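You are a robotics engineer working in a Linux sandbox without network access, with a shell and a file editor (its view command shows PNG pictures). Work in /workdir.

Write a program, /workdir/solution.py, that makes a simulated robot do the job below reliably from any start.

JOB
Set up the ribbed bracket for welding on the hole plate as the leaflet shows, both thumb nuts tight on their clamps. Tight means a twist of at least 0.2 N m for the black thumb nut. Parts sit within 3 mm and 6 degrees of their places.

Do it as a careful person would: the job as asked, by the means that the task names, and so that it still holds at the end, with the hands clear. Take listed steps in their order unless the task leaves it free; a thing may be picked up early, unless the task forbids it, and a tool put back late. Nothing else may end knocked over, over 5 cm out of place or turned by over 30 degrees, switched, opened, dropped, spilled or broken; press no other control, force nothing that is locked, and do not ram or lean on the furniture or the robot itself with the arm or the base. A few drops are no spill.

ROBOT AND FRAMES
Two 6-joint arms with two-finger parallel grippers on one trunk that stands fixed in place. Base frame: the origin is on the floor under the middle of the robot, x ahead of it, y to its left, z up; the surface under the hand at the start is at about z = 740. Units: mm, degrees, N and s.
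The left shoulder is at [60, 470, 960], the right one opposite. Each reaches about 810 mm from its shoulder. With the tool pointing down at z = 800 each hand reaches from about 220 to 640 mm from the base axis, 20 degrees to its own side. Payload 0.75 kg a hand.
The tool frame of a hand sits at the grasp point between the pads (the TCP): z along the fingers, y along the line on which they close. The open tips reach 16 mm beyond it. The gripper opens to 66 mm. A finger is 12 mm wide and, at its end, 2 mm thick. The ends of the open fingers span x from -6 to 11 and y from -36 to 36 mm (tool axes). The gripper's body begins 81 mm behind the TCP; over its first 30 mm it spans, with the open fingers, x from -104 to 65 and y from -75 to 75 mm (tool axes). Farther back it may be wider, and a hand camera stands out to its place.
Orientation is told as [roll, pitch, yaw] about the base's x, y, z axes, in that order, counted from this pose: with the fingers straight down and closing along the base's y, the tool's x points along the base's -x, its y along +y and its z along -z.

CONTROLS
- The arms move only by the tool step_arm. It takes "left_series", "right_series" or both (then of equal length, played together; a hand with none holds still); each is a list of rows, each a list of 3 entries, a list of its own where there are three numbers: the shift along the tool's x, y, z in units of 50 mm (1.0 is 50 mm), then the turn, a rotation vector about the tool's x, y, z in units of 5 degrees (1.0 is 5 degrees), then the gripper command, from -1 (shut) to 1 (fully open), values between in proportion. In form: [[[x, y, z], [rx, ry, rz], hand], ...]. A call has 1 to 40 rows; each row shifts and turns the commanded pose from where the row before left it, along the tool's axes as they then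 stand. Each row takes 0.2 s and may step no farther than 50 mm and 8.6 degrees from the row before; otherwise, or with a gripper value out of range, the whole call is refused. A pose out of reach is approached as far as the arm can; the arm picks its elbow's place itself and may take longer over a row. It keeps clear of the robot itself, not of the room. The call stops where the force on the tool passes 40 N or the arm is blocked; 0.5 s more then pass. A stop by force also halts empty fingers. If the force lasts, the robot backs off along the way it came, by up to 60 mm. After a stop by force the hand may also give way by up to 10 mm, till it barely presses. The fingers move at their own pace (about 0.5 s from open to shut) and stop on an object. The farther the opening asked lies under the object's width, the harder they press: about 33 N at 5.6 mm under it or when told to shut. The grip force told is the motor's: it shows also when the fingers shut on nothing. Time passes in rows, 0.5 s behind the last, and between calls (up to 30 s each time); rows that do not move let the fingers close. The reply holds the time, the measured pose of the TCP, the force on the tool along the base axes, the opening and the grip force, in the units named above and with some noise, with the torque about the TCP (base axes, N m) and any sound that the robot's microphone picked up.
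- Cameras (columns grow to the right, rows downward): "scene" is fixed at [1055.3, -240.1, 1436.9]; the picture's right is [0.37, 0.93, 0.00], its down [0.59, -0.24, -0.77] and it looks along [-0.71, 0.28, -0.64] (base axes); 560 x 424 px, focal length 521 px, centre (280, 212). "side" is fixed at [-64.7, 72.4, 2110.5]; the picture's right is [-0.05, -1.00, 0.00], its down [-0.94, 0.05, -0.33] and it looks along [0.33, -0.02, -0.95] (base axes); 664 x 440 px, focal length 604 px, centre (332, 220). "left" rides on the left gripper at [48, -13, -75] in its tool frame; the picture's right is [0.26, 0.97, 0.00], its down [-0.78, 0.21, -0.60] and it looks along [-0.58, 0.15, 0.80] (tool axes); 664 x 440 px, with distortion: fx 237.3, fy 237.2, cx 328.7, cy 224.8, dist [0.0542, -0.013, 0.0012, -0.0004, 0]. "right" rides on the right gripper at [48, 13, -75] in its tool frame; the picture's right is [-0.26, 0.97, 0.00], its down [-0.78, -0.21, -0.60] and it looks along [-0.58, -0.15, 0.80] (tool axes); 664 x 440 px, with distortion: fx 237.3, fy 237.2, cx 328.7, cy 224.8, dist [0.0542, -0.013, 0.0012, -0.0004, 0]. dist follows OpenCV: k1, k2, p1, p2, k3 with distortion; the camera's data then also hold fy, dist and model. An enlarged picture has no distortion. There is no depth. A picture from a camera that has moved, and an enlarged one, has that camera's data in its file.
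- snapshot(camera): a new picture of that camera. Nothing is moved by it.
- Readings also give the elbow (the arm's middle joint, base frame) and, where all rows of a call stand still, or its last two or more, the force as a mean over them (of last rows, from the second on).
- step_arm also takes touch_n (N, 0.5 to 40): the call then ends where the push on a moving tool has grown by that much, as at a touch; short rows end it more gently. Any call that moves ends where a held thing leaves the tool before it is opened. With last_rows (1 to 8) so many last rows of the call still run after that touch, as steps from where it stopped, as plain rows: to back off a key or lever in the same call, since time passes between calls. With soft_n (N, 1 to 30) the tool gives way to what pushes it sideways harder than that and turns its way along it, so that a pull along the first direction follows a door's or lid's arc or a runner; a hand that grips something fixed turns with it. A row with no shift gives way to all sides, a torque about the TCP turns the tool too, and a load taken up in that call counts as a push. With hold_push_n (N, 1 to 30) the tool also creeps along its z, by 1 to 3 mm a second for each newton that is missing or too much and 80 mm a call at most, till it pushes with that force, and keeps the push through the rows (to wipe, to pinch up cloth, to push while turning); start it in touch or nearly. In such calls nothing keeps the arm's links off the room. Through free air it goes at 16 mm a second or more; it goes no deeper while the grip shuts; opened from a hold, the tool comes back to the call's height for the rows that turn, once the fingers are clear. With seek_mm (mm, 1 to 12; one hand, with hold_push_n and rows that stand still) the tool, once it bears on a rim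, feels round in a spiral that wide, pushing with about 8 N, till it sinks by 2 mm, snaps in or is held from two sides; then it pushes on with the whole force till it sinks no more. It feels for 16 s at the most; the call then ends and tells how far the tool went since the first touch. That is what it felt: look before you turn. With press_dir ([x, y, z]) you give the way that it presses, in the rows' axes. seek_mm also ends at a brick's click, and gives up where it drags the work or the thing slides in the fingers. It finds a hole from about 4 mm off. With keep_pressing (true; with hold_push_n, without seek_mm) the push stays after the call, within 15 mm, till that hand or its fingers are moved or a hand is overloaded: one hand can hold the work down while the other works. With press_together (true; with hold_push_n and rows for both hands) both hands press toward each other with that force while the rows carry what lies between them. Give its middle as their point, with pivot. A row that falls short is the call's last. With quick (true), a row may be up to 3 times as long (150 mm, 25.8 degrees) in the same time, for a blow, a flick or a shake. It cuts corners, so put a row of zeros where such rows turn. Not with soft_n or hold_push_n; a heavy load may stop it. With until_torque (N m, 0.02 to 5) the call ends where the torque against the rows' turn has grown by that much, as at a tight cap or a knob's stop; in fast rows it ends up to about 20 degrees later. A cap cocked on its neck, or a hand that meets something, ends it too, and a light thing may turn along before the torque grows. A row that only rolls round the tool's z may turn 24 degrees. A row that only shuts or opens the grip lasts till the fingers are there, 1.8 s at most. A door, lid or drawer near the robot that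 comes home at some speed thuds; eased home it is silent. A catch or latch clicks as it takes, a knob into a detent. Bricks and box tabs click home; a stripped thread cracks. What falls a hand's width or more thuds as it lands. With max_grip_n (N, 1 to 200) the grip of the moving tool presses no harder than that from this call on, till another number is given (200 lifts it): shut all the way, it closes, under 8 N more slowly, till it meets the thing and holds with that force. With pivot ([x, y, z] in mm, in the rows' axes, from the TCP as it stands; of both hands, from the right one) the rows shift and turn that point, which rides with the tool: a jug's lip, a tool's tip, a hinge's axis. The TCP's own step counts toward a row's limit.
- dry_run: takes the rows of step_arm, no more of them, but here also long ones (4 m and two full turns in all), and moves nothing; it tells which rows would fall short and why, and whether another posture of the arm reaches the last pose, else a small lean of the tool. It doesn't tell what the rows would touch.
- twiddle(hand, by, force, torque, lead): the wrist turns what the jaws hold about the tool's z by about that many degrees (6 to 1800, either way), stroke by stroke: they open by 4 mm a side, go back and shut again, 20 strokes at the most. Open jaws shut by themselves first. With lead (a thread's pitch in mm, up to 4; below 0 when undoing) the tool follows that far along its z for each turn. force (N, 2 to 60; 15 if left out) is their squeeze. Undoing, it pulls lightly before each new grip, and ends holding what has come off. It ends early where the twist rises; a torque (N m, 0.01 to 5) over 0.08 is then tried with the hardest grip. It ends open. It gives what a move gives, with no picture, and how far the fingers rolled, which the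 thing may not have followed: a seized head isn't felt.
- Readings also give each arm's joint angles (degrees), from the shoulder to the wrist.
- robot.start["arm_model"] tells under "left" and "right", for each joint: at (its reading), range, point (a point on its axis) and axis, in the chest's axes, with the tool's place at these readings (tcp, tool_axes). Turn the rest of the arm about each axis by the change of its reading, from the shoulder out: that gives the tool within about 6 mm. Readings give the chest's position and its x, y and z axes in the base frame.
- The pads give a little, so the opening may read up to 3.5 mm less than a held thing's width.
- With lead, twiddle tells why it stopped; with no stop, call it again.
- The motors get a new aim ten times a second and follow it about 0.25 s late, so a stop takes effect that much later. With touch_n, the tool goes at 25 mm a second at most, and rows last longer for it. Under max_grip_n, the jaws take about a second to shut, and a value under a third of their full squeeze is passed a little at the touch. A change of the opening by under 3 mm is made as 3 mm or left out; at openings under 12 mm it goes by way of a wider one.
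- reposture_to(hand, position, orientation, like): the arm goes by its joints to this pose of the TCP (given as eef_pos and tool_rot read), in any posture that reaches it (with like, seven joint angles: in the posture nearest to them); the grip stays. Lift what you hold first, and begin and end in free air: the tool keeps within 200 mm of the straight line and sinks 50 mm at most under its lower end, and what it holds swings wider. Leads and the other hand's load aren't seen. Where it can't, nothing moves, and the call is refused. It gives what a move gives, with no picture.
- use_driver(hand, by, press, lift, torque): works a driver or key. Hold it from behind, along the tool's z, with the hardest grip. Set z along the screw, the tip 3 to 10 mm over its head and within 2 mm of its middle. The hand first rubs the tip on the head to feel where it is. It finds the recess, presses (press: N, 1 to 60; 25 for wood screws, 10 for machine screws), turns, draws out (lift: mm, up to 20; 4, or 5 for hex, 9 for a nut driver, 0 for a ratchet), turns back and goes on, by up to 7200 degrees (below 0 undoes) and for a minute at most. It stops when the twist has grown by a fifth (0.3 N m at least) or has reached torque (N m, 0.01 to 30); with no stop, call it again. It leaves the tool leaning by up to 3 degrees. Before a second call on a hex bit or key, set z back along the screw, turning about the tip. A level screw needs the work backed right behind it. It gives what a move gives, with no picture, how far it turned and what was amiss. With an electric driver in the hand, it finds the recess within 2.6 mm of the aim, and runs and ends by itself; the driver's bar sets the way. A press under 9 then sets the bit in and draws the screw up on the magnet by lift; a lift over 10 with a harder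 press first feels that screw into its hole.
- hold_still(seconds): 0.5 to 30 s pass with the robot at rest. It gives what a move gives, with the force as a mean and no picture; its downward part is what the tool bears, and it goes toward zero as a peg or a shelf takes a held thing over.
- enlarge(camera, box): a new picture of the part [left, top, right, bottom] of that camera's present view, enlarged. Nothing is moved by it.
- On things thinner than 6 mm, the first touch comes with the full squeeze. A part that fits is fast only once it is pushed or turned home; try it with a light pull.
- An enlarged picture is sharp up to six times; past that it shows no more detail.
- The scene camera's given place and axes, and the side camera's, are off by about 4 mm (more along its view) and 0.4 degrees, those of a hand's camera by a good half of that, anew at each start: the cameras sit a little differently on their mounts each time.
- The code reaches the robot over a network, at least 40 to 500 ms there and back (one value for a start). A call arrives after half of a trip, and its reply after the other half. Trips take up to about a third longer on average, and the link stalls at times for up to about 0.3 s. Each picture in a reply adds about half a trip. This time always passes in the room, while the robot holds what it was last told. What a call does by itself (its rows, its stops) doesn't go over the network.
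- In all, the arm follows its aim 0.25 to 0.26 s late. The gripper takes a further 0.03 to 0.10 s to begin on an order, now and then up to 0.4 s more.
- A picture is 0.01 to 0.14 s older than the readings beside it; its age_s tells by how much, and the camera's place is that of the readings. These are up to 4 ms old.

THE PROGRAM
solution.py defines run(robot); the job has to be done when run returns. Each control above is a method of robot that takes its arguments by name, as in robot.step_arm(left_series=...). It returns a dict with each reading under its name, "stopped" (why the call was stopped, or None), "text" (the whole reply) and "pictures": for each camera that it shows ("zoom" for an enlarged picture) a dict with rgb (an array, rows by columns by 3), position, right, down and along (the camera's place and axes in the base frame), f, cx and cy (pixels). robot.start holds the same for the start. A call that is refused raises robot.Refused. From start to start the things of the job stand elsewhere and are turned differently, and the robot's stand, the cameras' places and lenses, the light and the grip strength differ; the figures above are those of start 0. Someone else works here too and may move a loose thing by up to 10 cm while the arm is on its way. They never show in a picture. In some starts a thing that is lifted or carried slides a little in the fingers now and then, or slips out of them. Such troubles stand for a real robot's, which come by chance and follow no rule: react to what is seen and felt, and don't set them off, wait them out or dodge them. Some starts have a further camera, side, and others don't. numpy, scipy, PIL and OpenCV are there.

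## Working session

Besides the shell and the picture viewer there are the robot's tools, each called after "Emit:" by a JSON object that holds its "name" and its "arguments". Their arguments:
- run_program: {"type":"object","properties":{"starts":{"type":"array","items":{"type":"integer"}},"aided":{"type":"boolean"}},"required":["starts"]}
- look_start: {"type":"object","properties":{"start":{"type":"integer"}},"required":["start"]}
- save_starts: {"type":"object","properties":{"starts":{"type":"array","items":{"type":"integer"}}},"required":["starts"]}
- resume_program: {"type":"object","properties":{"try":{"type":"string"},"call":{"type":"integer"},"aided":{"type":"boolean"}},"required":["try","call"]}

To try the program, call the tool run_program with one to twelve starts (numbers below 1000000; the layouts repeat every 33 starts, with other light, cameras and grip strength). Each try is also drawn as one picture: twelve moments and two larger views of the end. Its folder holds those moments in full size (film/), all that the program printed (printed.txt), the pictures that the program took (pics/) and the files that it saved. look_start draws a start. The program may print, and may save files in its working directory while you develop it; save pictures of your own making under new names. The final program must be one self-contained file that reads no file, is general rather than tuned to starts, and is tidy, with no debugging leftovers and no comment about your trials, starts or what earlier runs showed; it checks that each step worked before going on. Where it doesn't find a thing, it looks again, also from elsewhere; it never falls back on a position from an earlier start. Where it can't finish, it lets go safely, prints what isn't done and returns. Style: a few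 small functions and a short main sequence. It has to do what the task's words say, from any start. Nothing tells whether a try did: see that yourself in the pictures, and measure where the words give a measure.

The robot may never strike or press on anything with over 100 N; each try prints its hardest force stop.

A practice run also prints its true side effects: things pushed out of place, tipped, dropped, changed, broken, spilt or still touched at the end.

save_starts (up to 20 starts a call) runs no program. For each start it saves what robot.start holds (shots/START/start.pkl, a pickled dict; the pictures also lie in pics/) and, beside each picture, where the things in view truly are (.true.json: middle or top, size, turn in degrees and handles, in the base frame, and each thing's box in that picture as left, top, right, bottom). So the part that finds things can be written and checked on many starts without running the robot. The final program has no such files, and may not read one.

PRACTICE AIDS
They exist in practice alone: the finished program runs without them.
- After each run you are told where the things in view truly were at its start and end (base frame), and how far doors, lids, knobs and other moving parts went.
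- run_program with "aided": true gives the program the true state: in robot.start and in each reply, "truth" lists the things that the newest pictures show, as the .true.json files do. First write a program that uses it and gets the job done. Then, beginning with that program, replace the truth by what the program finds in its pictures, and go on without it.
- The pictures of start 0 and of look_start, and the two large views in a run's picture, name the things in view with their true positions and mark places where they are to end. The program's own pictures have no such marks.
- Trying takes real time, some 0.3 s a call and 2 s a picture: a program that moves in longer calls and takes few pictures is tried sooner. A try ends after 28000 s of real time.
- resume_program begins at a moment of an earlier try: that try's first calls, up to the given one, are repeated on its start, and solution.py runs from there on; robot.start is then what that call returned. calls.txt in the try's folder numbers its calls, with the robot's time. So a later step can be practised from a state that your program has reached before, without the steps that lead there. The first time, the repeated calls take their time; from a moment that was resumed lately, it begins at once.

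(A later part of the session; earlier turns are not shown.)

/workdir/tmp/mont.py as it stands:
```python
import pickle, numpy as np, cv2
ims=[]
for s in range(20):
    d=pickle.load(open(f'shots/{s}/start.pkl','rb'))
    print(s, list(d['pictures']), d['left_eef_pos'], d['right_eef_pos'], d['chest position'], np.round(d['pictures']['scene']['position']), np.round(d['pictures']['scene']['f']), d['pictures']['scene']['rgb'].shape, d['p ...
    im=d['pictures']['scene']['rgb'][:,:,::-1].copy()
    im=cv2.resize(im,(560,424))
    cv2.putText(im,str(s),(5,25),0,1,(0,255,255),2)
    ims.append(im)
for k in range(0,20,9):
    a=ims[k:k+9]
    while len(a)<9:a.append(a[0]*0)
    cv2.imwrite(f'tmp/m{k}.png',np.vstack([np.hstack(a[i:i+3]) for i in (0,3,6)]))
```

```bash
cd /workdir; ls -la . src tmp | head -100; cat src/a_geometry.py; cat src/c_vision.py
```

```text
.:
total 52
drwxr-xr-x  9 agent agent 4096 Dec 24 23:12 .
drwxr-xr-x 22 root  root  4096 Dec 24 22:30 ..
drwxr-xr-x  2 agent agent 4096 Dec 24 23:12 __pycache__
-rw-r--r--  1 agent agent 2213 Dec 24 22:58 dev.py
-rw-r--r--  1 agent agent 1014 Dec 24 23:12 kin.py
-rw-r--r--  1 agent agent  572 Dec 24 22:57 mont.py
drwxr-xr-x  2 agent agent 4096 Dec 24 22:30 pics
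drwxr-xr-x 12 agent agent 4096 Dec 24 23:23 runs
drwxr-xr-x 42 agent agent 4096 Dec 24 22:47 shots
-rw-r--r--  1 agent agent 1693 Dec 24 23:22 solution.py
drwxr-xr-x  2 agent agent 4096 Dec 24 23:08 src
drwxr-xr-x  3 agent agent 4096 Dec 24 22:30 start0
drwxr-xr-x  2 agent agent 4096 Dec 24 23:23 tmp

src:
total 28
drwxr-xr-x 2 agent agent 4096 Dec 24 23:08 .
drwxr-xr-x 9 agent agent 4096 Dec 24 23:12 ..
-rw-r--r-- 1 agent agent 7195 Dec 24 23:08 a_geometry.py
-rw-r--r-- 1 agent agent 8638 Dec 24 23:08 c_vision.py

tmp:
total 232304
drwxr-xr-x 2 agent agent     4096 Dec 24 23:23 .
drwxr-xr-x 9 agent agent     4096 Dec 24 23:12 ..
-rw-r--r-- 1 agent agent    25271 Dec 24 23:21 a.png
-rw-r--r-- 1 agent agent  2395530 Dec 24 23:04 b.png
-rw-r--r-- 1 agent agent     2508 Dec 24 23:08 g1.py
-rw-r--r-- 1 agent agent     3319 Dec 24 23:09 g2.py
-rw-r--r-- 1 agent agent      377 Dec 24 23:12 g3.py
-rw-r--r-- 1 agent agent      497 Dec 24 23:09 ga.txt
-rw-r--r-- 1 agent agent 16748193 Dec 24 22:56 geo1.pkl
-rw-r--r-- 1 agent agent 20216043 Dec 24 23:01 geo2.pkl
-rw-r--r-- 1 agent agent  6555984 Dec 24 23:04 geo3.pkl
-rw-r--r-- 1 agent agent      923 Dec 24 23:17 id1.py
-rw-r--r-- 1 agent agent     1388 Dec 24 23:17 id2.py
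-rw-r--r-- 1 agent agent   184702 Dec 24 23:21 id2_1055.pkl
-rw-r--r-- 1 agent agent     1302 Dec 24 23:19 id3.py
-rw-r--r-- 1 agent agent      848 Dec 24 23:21 id4.py
-rw-r--r-- 1 agent agent     3705 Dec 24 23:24 id5.txt
-rw-r--r-- 1 agent agent 61047317 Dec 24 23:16 id_1039.pkl
-rw-r--r-- 1 agent agent 61047453 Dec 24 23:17 id_1055.pkl
-rw-r--r-- 1 agent agent 61047030 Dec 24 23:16 id_778.pkl
-rw-r--r-- 1 agent agent   440984 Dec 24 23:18 idres.pkl
-rw-r--r-- 1 agent agent  3650578 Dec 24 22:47 m0.png
-rw-r--r-- 1 agent agent   804325 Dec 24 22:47 m18.png
-rw-r--r-- 1 agent agent  3619651 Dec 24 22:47 m9.png
-rw-r--r-- 1 agent agent      709 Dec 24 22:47 mont.py
-rw-r--r-- 1 agent agent     1022 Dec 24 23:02 rect.py
-rw-r--r-- 1 agent agent      927 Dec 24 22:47 tr.py
-rw-r--r-- 1 agent agent     1282 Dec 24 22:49 tr2.py
-rw-r--r-- 1 agent agent      845 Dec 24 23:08 vt.py
import itertools

import cv2
import numpy as np
from scipy.optimize import least_squares
from scipy.spatial.transform import Rotation

# ---------------------------------------------------------------- poses (4 x 4 matrices; mm and degrees)

UP = np.array([0.0, 0.0, 1.0])


def rot(vector):
    return Rotation.from_rotvec(np.radians(vector)).as_matrix()


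def rotvec(matrix):
    return np.degrees(Rotation.from_matrix(matrix).as_rotvec())


def frame(axes=np.eye(3), origin=(0, 0, 0)):
    pose = np.eye(4)
    pose[:3, :3], pose[:3, 3] = axes, origin
    return pose


def shift(*offset):
    return frame(origin=offset)


def turn(*vector):
    return frame(rot(vector))


def inv(pose):
    return frame(pose[:3, :3].T, -pose[:3, :3].T @ pose[:3, 3])


def apply(pose, points):
    return np.asarray(points, float) @ pose[:3, :3].T + pose[:3, 3]


def unit(vectors):
    return vectors / np.maximum(np.linalg.norm(vectors, axis=-1, keepdims=True), 1e-9)


def moved(pose, step, about):
    """The pose after a step (shift, rotation vector) in base axes, turning about the given point."""
    return shift(*(about + step[:3])) @ turn(*step[3:]) @ shift(*-about) @ pose


def gap(start, end):
    """The step (shift, rotation vector) in base axes that leads from one pose to another."""
    return np.r_[end[:3, 3] - start[:3, 3], rotvec(end[:3, :3] @ start[:3, :3].T)]


def angle(a, b):
    return np.degrees(np.arccos(np.clip(np.dot(a, b), -1, 1)))


# ---------------------------------------------------------------- shapes

def outline(length, width, radius=0.0, x=0.0, y=0.0):
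    """A rectangle with rounded corners, anticlockwise."""
    steps = np.linspace(0, 90, 7) if radius else [45]
    return np.array([(x + sx * (length / 2 - radius) + radius * np.cos(np.radians(90 * k + a)),
                      y + sy * (width / 2 - radius) + radius * np.sin(np.radians(90 * k + a)))
                     for k, (sx, sy) in enumerate([(1, 1), (-1, 1), (-1, -1), (1, -1)]) for a in steps])


def circle(diameter, x=0.0, y=0.0):
    a = np.linspace(0, 2 * np.pi, 40, endpoint=False)
    return np.c_[x + diameter / 2 * np.cos(a), y + diameter / 2 * np.sin(a)]


def side_normals(loop):
    along = unit(np.roll(loop, -1, 0) - loop)
    return np.c_[along[:, 1], -along[:, 0], np.zeros(len(loop))]


def inset(loop, by):
    after = side_normals(loop)[:, :2]
    before = np.roll(after, 1, 0)
    return loop - by * (after + before) / (1 + (after * before).sum(1, keepdims=True))


class Slab:
    """Loops (points, lower chamfer, upper chamfer) extruded from z0 to z1; all but the first are holes."""
    CELL, RIM = 0.2, 8.0

    def __init__(self, loops, z0, z1, place=np.eye(4)):
        self.loops = [(p if i == 0 else p[::-1], lo, hi) for i, (p, lo, hi) in enumerate(loops)]
        self.z0, self.z1, self.place = z0, z1, place
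        self.low, self.high = np.r_[loops[0][0].min(0), z0], np.r_[loops[0][0].max(0), z1]
        self.fields = [self.field([inset(p, (lo, 0, hi)[k]) for p, lo, hi in self.loops]) for k in range(3)]

    def field(self, loops):
        size = np.ceil((self.high - self.low + 2 * self.RIM)[:2] / self.CELL).astype(int) + 1
        solid = np.zeros(size[::-1], np.uint8)
        corners = [np.round((p - self.low[:2] + self.RIM) / self.CELL * 16).astype(np.int32) for p in loops]
        cv2.fillPoly(solid, corners, 1, shift=4)
        return (cv2.distanceTransform(1 - solid, cv2.DIST_L2, 5) - cv2.distanceTransform(solid, cv2.DIST_L2, 5)) * self.CELL

    def distance(self, points):
        """Signed distance of points given in the slab's own frame."""
        flat = points[..., :2] - self.low[:2] + self.RIM
        near = np.clip(flat, 0, (np.array(self.fields[0].shape[::-1]) - 1) * self.CELL)
        col, row = np.moveaxis(np.round(near / self.CELL).astype(int), -1, 0)
        lower, middle, upper = (f[row, col] for f in self.fields)
        under, over = self.z0 - points[..., 2], points[..., 2] - self.z1
        return np.maximum.reduce([middle + np.linalg.norm(flat - near, axis=-1), under, over,
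                                  (lower + under) * 0.707, (upper + over) * 0.707])

    def hides(self, points, eye):
        """Which of the points it hides from the eye (both in its own frame)."""
        rays = eye - points + 1e-9
        a, b = (self.low - points) / rays, (self.high - points) / rays
        enter, leave = np.minimum(a, b).max(1).clip(0), np.maximum(a, b).min(1).clip(None, 1)
        hidden = enter < leave
        share = enter[hidden, None] + (leave - enter)[hidden, None] * np.linspace(0.12, 0.995, 14) ** 2
        hidden[hidden] = (self.distance(points[hidden, None] + share[..., None] * rays[hidden, None]) < -0.05).any(1)
        return hidden

    def edges(self, spacing):
        """Samples of its edges, as rows of: point, tangent, the two faces' normals, 1 for a crease."""
        rows = []
        for loop, lo, hi in self.loops:
            walls = side_normals(loop)
            for z, chamfer, cap in ((self.z0, lo, -UP), (self.z1, hi, UP)):
                caps, bevels = np.tile(cap, (len(loop), 1)), unit(walls + cap)
                rims = [(0, 0, walls, caps)] if not chamfer else [(chamfer, 0, bevels, caps), (0, chamfer, walls, bevels)]
                for inward, back, first, second in rims:
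                    rows.append(rim_samples(inset(loop, inward), z - cap[2] * back, first, second, spacing))
            height = self.z1 - hi - self.z0 - lo
            count = max(1, round(height / spacing))
            for z in self.z0 + lo + height * (np.arange(count) + 0.5) / count:
                before = np.roll(walls, 1, 0)
                rows.append(np.c_[loop, np.full(len(loop), z), np.tile(UP, (len(loop), 1)), walls, before,
                                  (walls * before).sum(1) < 0.85])
        rows = np.vstack(rows)
        axes = [rows[:, k:k + 3] @ self.place[:3, :3].T for k in (3, 6, 9)]
        return np.c_[apply(self.place, rows[:, :3]), *axes, rows[:, 12]]


def rim_samples(loop, z, first, second, spacing):
    sides = np.roll(loop, -1, 0) - loop
    lengths = np.linalg.norm(sides, axis=1)
    ends = np.cumsum(lengths)
    count = max(12, round(ends[-1] / spacing))
    at = (np.arange(count) + 0.37) * ends[-1] / count
    k = np.searchsorted(ends, at)
    points = loop[k] + unit(sides[k]) * (at - ends[k] + lengths[k])[:, None]
    return np.c_[points, np.full(count, z), unit(sides[k]), np.zeros(count), first[k], second[k], np.ones(count)]


class Shape:
    """A rigid body made of slabs."""

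    def __init__(self, slabs, spacing=1.5):
        self.slabs = slabs
        self.edges = np.vstack([slab.edges(spacing) for slab in slabs])
        low, high = self.edges[:, :3].min(0), self.edges[:, :3].max(0)
        self.middle, self.radius = (low + high) / 2, np.linalg.norm(high - low) / 2

    def distance(self, pose, points):
        return np.min([slab.distance(apply(inv(pose @ slab.place), points)) for slab in self.slabs], axis=0)

    def hides(self, pose, points, eye):
        backs = [inv(pose @ slab.place) for slab in self.slabs]
        return np.any([slab.hides(apply(b, points), apply(b, eye)) for slab, b in zip(self.slabs, backs)], axis=0)

# ---------------------------------------------------------------- pictures and model fitting

BINS = 8
RANDOM = np.random.default_rng(1)


class View:
    """An undistorted picture, where it was taken from, and which of it the fingers hide."""

    def __init__(self, picture, pose, fingers=()):
        self.rgb, self.pose = picture["rgb"], pose
        self.f, self.centre = picture["f"], np.array([picture["cx"], picture["cy"]]) - 0.5
        self.image = cv2.GaussianBlur(np.log(self.rgb.astype(np.float32) + 30), (0, 0), 0.9)
        self.clear = np.zeros(self.rgb.shape[:2], np.uint8)
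        self.clear[3:-3, 3:-3] = 1
        for points in fingers:
            hull = cv2.convexHull(self.pixels(points).clip(-5000, 5000).astype(np.int32))
            cv2.fillConvexPoly(self.clear, hull, 0)
            cv2.polylines(self.clear, [hull], True, 0, 2 + int(self.f / 80))
        self.maps = {}

    def pixels(self, points):
        local = apply(inv(self.pose), points)
        return local[..., :2] / np.maximum(local[..., 2:], 1.0) * self.f + self.centre

    def index(self, pixels):
        rows, cols = self.clear.shape
        return (pixels[..., 1] + 0.5).clip(0, rows - 1).astype(int), (pixels[..., 0] + 0.5).clip(0, cols - 1).astype(int)

    def sees(self, points):
        return self.clear[self.index(self.pixels(points))] > 0

    def colours(self, points):
        return self.rgb[self.index(self.pixels(points[self.sees(points)]))].astype(float)

    def edge_map(self, slack):
        """For each direction, how clear an edge lies within slack pixels: 0 to 1."""
        if 0 not in self.maps:
            dx, dy = cv2.Sobel(self.image, -1, 1, 0) / 8, cv2.Sobel(self.image, -1, 0, 1) / 8
            xx, xy, yy = (cv2.GaussianBlur((a * b).mean(2), (0, 0), 0.8) for a, b in ((dx, dx), (dx, dy), (dy, dy)))
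            power = np.sqrt(np.hypot(xx - yy, 2 * xy))
            sharp = np.maximum(power - cv2.GaussianBlur(power, (0, 0), 2.5) - 0.4 * np.median(power), 0)
            twice = np.arctan2(2 * xy, xx - yy)
            self.maps[0] = [sharp / (sharp + 0.006) * np.maximum(np.cos(twice - 2 * np.pi * k / BINS), 0) ** 2 * self.clear
                            for k in range(BINS)]
        if slack not in self.maps:
            disc = cv2.getStructuringElement(cv2.MORPH_ELLIPSE, (2 * slack - 1,) * 2)
            self.maps[slack] = np.stack([cv2.GaussianBlur(cv2.dilate(m.astype(np.float32), disc), (0, 0), 0.6 * slack)
                                         for m in self.maps[0]])
        return self.maps[slack]

    def nearest_edges(self, pixels, normals, reach):
        """Offset along the normal to the nearest edge, and that edge's strength from 0 to 1."""
        steps = np.arange(-reach - 4, reach + 4.1, 0.5)
        lines = pixels[:, None] + steps[:, None] * normals[:, None]
        across = normals[:, None, ::-1] * [1, -1]
        profile = sum(cv2.remap(self.image, (lines + k * across).astype(np.float32), None, cv2.INTER_LINEAR,
                                borderMode=cv2.BORDER_REPLICATE) for k in (-1.5, 0, 1.5)) / 3
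        slope = np.sqrt(((profile[:, 2:] - profile[:, :-2]) ** 2).mean(2))
        left, mid, right = slope[:, 6:-8], slope[:, 7:-7], slope[:, 8:-6]
        sharp = np.maximum(mid - np.minimum(slope[:, 1:-13], slope[:, 13:-1]) - 0.002, 0)
        strength = sharp / (sharp + 0.008) * ((mid >= left) & (mid > right))
        offsets = steps[8:-8] + 0.25 * (left - right) / np.minimum(left - 2 * mid + right, -1e-9)
        best = np.argmax(strength * np.exp(-(steps[8:-8] / reach) ** 2), axis=1)
        rows = np.arange(len(pixels))
        return offsets[rows, best].clip(-reach, reach), strength[rows, best]


def visible_edges(view, bodies, others=(), most=1200):
    """Points, pixels and picture normals of those edges of the bodies (shape, pose) that the view should show."""
    eye, found = view.pose[:3, 3], []
    for shape, pose in bodies:
        edges, local_eye = shape.edges, apply(inv(pose), eye)
        sight = unit(local_eye - edges[:, :3])
        first, second = (sight * edges[:, 6:9]).sum(1) > 0, (sight * edges[:, 9:12]).sum(1) > 0
        edges = edges[np.where(edges[:, 12] > 0, first | second, first ^ second)]
        lifted = edges[:, :3] + 0.3 * unit(edges[:, 6:9] + edges[:, 9:12])
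        found.append(np.c_[apply(pose, edges[:, :3]), edges[:, 3:6] @ pose[:3, :3].T, apply(pose, lifted)])
    found = np.vstack(found)
    found = found[view.sees(found[:, :3])]
    for shape, pose in [*bodies, *others]:
        found = found[~shape.hides(pose, found[:, 6:], eye)]
    pixels = view.pixels(found[:, :3])
    along = view.pixels(found[:, :3] + found[:, 3:6]) - pixels
    length = np.linalg.norm(along, axis=1)
    keep = np.flatnonzero(RANDOM.random(len(found)) < length / 1.5)
    keep = keep[np.linspace(0, len(keep) - 1, min(most, len(keep))).astype(int)]
    return found[keep, :3], pixels[keep], unit(along[keep])[:, ::-1] * [1, -1]


def direction_bins(normals):
    return np.round(np.arctan2(normals[..., 1], normals[..., 0]) / np.pi * BINS).astype(int) % BINS


def pixel_rates(view, points, about, spread):
    """How the points' pixels move with each column of spread, a step (shift, rotation vector) of one sigma."""
    motion = spread[:3].T + np.cross(np.radians(spread[3:].T), (points - about)[:, None])
    return (view.pixels(points[:, None] + 0.01 * motion) - view.pixels(points)[:, None]) / 0.01


def search_steps(view, pixels, normals, rates):
    """The few steps, in sigmas, that lay the most edge samples on edges: a coarse-to-fine random search."""
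    size, bins = rates.shape[1], direction_bins(normals)
    flat = rates.transpose(1, 0, 2).reshape(size, -1)
    metric = flat @ flat.T / len(pixels)
    steps = np.vstack([np.zeros(size), RANDOM.normal(size=(2500, size)) * 1.2])
    for slack in [s for s in (13, 8, 5, 3, 2, 1) if s <= max(2.0, np.sqrt(np.trace(metric)) / 2.5)]:
        for _ in range(2):
            spots = pixels + (steps @ flat).reshape(len(steps), -1, 2)
            scores = view.edge_map(slack)[(bins, *view.index(spots))].mean(1) - 0.004 * (steps ** 2).sum(1)
            best = distinct(steps[np.argsort(-scores)[:250]], metric, slack, 8)
            jitter = np.linalg.cholesky(np.linalg.inv(metric * size / slack ** 2 + 2 * np.eye(size)))
            steps = np.vstack([best, *(b + RANDOM.normal(size=(70, size)) @ jitter.T for b in best)])
    return best[:3]


def distinct(steps, metric, apart, count):
    kept = []
    while len(steps) and len(kept) < count:
        kept.append(steps[0])
        away = steps - steps[0]
        steps = steps[((away @ metric) * away).sum(1) > apart ** 2]
    return np.array(kept)


class Fit:
    """Result of fitting: the motion found, the share of edges confirmed, and the doubt left (a spread)."""

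    def __init__(self, motion=np.eye(4), score=0.0, spread=None, count=0):
        self.motion, self.score, self.spread, self.count = motion, score, spread, count


def settle_fit(view, bodies, others, about, spread, step):
    """Least squares on the nearest edges, from the given step in sigmas."""
    for reach in (3.0, 2.0):
        motion = moved(np.eye(4), spread @ step, about)
        points, _, normals = visible_edges(view, [(shape, motion @ pose) for shape, pose in bodies], others)
        if len(points) < 12:
            return Fit()
        points = apply(inv(motion), points)
        for _ in range(3):
            now = apply(moved(np.eye(4), spread @ step, about), points)
            offsets, strength = view.nearest_edges(view.pixels(now), normals, reach)
            rates = (pixel_rates(view, now, about + spread[:3] @ step, spread) * normals[:, None]).sum(2)
            weights = strength / (1 + (offsets / (0.35 * reach)) ** 2) ** 2
            normal = (rates.T * weights) @ rates + np.eye(len(step))
            step = step + np.linalg.solve(normal, (rates.T * weights) @ offsets - step)
    score = np.mean(strength * np.exp(-offsets ** 2))
    left = spread @ np.linalg.cholesky(np.linalg.inv(normal))
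    return Fit(moved(np.eye(4), spread @ step, about), score - 0.002 * step @ step, left, len(points))


def fit(view, bodies, about, spread, others=()):
    """Move the bodies as one, within the doubt given as spread about a point, till their edges lie on the picture's."""
    points, pixels, normals = visible_edges(view, bodies, others, most=250)
    if len(points) < 12:
        return Fit()
    steps = search_steps(view, pixels, normals, pixel_rates(view, points, about, spread))
    return max((settle_fit(view, bodies, others, about, spread, step) for step in steps), key=lambda f: f.score)
```

```bash
cd /workdir; cat dev.py; cat kin.py; cat tmp/vt.py; cat tmp/g1.py; cat mont.py
```

```text
import numpy as np, time, pickle
from scipy.spatial.transform import Rotation as Rot
R0=np.diag([-1.,1,-1])
def rv(v): return Rot.from_rotvec(np.radians(v)).as_matrix()
def T_(R=np.eye(3),p=(0,0,0)):
    T=np.eye(4);T[:3,:3]=R;T[:3,3]=p;return T
def pose(r,h): return T_(Rot.from_euler('xyz',r[h+'_tool_rot'],degrees=True).as_matrix()@R0,r[h+'_eef_pos'])
def tool(p,yaw=0,tilt=0):
    return T_(rv([0,0,yaw])@rv([0,-tilt,0])@R0,p)
def rows(A,B,g,step=40,turn=8):
    w=np.degrees(Rot.from_matrix(A[:3,:3].T@B[:3,:3]).as_rotvec()); d=B[:3,3]-A[:3,3]
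    n=max(1,int(np.ceil(max(np.linalg.norm(d)/step,np.linalg.norm(w)/turn))))
    return [[((A[:3,:3]@rv(w*i/n)).T@d/n/50).tolist(),(w/n/5).tolist(),g] for i in range(n)]
def err(A,B):
    return np.round(np.r_[B[:3,3]-A[:3,3],np.degrees(Rot.from_matrix(B[:3,:3]@A[:3,:3].T).as_rotvec())],2)
class Dev:
    def __init__(s,robot):
        s.robot=robot; s.r=robot.start; s.cmd={h:pose(s.r,h) for h in('left','right')}; s.g={'left':1,'right':1}; s.log=[]
    def go(s,h,B,g=None,**k):
        if g is not None: s.g[h]=g
        rs=rows(s.cmd[h],B,s.g[h]); s.r=s.robot.step_arm(**{h+'_series':rs},**k); s.cmd[h]=B
        if s.r['stopped']: print('stopped',s.r['stopped'][:80])
        return s.r
    def grip(s,h,g,**k):
        s.g[h]=g; s.r=s.robot.step_arm(**{h+'_series':[[[0,0,0],[0,0,0],g]]},**k); return s.r
    def pic(s,h,name,box=None,at=None,zoom=1):
        if at is not None or zoom!=1:
            c=np.array([329,212.]) if at is None else np.array(at,float)
            w=np.array([332,220])/zoom; c=np.clip(c,w,[664,440]-w); box=[*(c-w),*(c+w)]
        p=(s.robot.enlarge(camera=h,box=[int(round(b)) for b in box])['pictures']['zoom'] if box else s.robot.snapshot(camera=h)['pictures'][h])
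        s.log.append(dict(name=name,cam=h,pic=p,r={k:v for k,v in s.r.items() if k not in('pictures','text')}))
    def save(s,f): pickle.dump(s.log,open(f,'wb'))
def zoom_at(d,cam,P,name,z=6):
    p=d.robot.start['pictures'][cam]; H,W=p['rgb'].shape[:2]
    v=np.array(P,float)-p['position']; c=np.array([v@p['right'],v@p['down']])/(v@p['along'])*p['f']+[p['cx'],p['cy']]
    w=np.array([W,H])/2/z; c=np.clip(c,w,[W,H]-w); d.pic(cam,name,box=[*(c-w),*(c+w)])
import numpy as np
from scipy.spatial.transform import Rotation as Rot
from dev import *
M=np.array([[0,0,1.],[0,1,0],[-1,0,0]])
SH={'left':np.array([60,470,960.]),'right':np.array([60,-470,960.])}; LU,LF,LT=305.8,300.,199.8
def chain(h,q):
    A=T_(rv([0,0,q[0]]),SH[h]); B=A@T_(rv([0,q[1],0])); C=B@T_(p=[LU,0,0])@T_(rv([0,q[2],0])); D=C@T_(p=[LF,0,0])@T_(rv([q[3],0,0])); E=D@T_(rv([0,q[4],0])); F=E@T_(rv([q[5],0,0]))
    return [A,B,C,D,E,F,F@T_(M,[LT,0,0])]
def fk(h,q): return chain(h,q)[-1]
def jac(h,q):
    c=chain(h,q); p=c[-1][:3,3]
    return np.array([np.r_[np.cross(f[:3,a],p-f[:3,3])/1000,f[:3,a]] for f,a in zip(c,(2,1,1,0,1,0))]).T
def ik(h,T):
    W=T[:3,3]-LT*T[:3,2]-SH[h]; a=np.arctan2(W[1],W[0]); r=np.hypot(*W[:2]); d=np.hypot(r,W[2])
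    s=-np.arctan2(W[2],r)-np.arccos((LU**2+d*d-LF**2)/(2*LU*d)); e=np.arccos((d*d-LU**2-LF**2)/(2*LU*LF))
    q=np.degrees([a,s,e]); R=(rv([0,0,q[0]])@rv([0,q[1]+q[2],0])).T@T[:3,:3]@M.T
    return np.r_[q,Rot.from_matrix(R).as_euler('XYX',degrees=True)]
import sys,pickle,time
sys.path.insert(0,'/workdir')
exec(open('/workdir/src/a_geometry.py').read()); exec(open('/workdir/src/c_vision.py').read())
from mont import mont
def cam(p): return frame(Rotation.from_matrix(np.c_[p['right'],p['down'],p['along']]).as_matrix(),p['position'])
def load(*fs):
    L={}
    for f in fs:
        for e in pickle.load(open(f'/workdir/tmp/{f}.pkl','rb')): L[f[-1]+e['name']]=e
    return L
def draw(view,bodies,others=(),z=1,crop=None):
    im=cv2.resize(view.rgb[:,:,::-1],None,fx=z,fy=z,interpolation=cv2.INTER_CUBIC)
    pts,px,n=visible_edges(view,bodies,others,5000)
    if len(px):
        o,s=view.nearest_edges(px,n,2.)
        for p,oo,ss in zip(px,o,s):
            cv2.circle(im,tuple(((p+.5)*z*16-8).astype(int)),12,(0,255,0) if ss>.3 and abs(oo)<.8 else (255,0,255),-1,cv2.LINE_AA,4)
    return im
exec(open('/workdir/tmp/vt.py').read())
L=load('geo1','geo2','geo3')
STAND=turn(90,0,0)
def hp(d=16.4,c=1.0,W=140,Ln=290,r=4,oc=0.5,sh=29,sd=8,sc=1.2,H=25):
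    holes=[(circle(d,x,y),0,c) for x in range(-125,126,50) for y in(-50,0,50) if y or abs(x)<100]
    return Shape([Slab([(outline(Ln,W,r),0,oc)]+holes,-H,0)]+[Slab([(circle(sd,x,0),0,sc)],0,sh) for x in(-125,125)],2)
def boss(D=22,c=1,b=8,bc=.6,sp=12,sh=6,sc=.8): return Shape([Slab([(circle(D),0,c),(circle(b),0,bc)],0,14),Slab([(circle(sp),sc,0),(circle(b),.3,0)],-sh,0)],1)
def nut(D=26.5,b=8.4,bc=.6): return Shape([Slab([(circle(D),0,0),(circle(b),bc,bc)],0,16)],1)
def pin(D=16,c=1.5): return Shape([Slab([(circle(D),c,c)],0,52)],1)
def clamp(hx=-7.5,d=8.6,c=.8,r=3,t=12,hl=8,oc=0.01,hw=24): return Shape([Slab([(outline(55,24,r,-hx),0,0),(circle(d),c,c)],21-t,21),Slab([(outline(hl,hw,0,-hx-27.5+hl/2),0,0)],0,21-t)],1)
def plate(Ln,t,hx,d,c,sl=None,sw=4.6,sc=.8,r=4,sx=32):
    return Shape([Slab([(outline(Ln,56,r),0,0)]+[(circle(d,s*hx),c,c) for s in(-1,1)]+([(outline(sl,sw,0,s*sx),sc,sc) for s in(-1,1)] if sl else []),0,t)])
def web(tw=20,tb=4,tt=5,sw=4.6,sd=25,mc=1.2,tc=.8):
    h=[]
    half=[(32-tw/2,0),(32-tw/2,-tb+tc),(32-tw/2+tc,-tb),(32+tw/2-tc,-tb),(32+tw/2,-tb+tc),(32+tw/2,0),(62,0),(62,50)]
    slot=lambda x:[(x+sw/2+mc,50),(x+sw/2,50-mc),(x+sw/2,50-sd),(x-sw/2,50-sd),(x-sw/2,50-mc),(x-sw/2-mc,50)]
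    half+=slot(48)+[(x,50-y*tt/tb) for x,y in half[5::-1]]+slot(16)
    half=np.array(half); return Shape([Slab([(np.vstack([half,half[::-1]*[-1,1]]),0,0)],-2,2,STAND)])
if __name__=='__main__':
  ims=[]
  def t(name,shape,pose,s,z=2):
    p=L[name]['pic']; v=View(p,cam(p)); t0=time.time()
    for k in (1,.3):
        f=fit(v,[(shape,pose)],pose[:3,3],np.diag(s)*k); pose=f.motion@pose
    print(name,round(f.score,2),f.count,np.round(gap(np.eye(4),pose),1),round(time.time()-t0,2))
    ims.append(draw(v,[(shape,pose)],z=z)); return v,pose
  F=shift(440,70,765)@turn(0,0,90)
  t('2scenehp',hp(),F,[5,5,5,.5,.5,.5]); t('1hp1z',hp(),F,[8,8,6,2,2,2]); t('1studz',hp(),F,[8,8,6,2,2,2])
  t('1web',web(),shift(420,360,749)@turn(0,0,90),[8,8,6,2,2,2])
  t('1boss',boss(),shift(338,347,746),[8,8,6,2,2,.01]);t('1nut',nut(),shift(363,268,740),[8,8,6,2,2,.01]);t('1pin',pin(),shift(228,166,740),[8,8,6,2,2,.01])
  t('1clamp',clamp(),shift(231,295,737)@turn(0,0,-76)@turn(0,11,0),[8,8,6,2,2,2])
  t('1foot',plate(200,5,75,16.6,.5,20.6),shift(429,-237,750)@turn(0,0,-91),[8,8,6,2,2,2])
  mont(ims,'/workdir/tmp/a.png',3,(664,440))
import pickle,sys,cv2,numpy as np
def mont(ims,f,cols=2,size=(664,440)):
    ims=[cv2.resize(i,size,interpolation=cv2.INTER_AREA) if i.shape[1::-1]!=size else i for i in ims]
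    while len(ims)%cols: ims.append(ims[0]*0)
    cv2.imwrite(f,np.vstack([np.hstack(ims[i:i+cols]) for i in range(0,len(ims),cols)]))
if __name__=='__main__':
    L={e['name']:e for e in pickle.load(open(sys.argv[1],'rb'))}
    ims=[]
    for n in sys.argv[3:]:
        im=L[n]['pic']['rgb'][:,:,::-1].copy(); cv2.putText(im,n,(5,20),0,.7,(0,255,255),2); ims.append(im)
    mont(ims,sys.argv[2])
```

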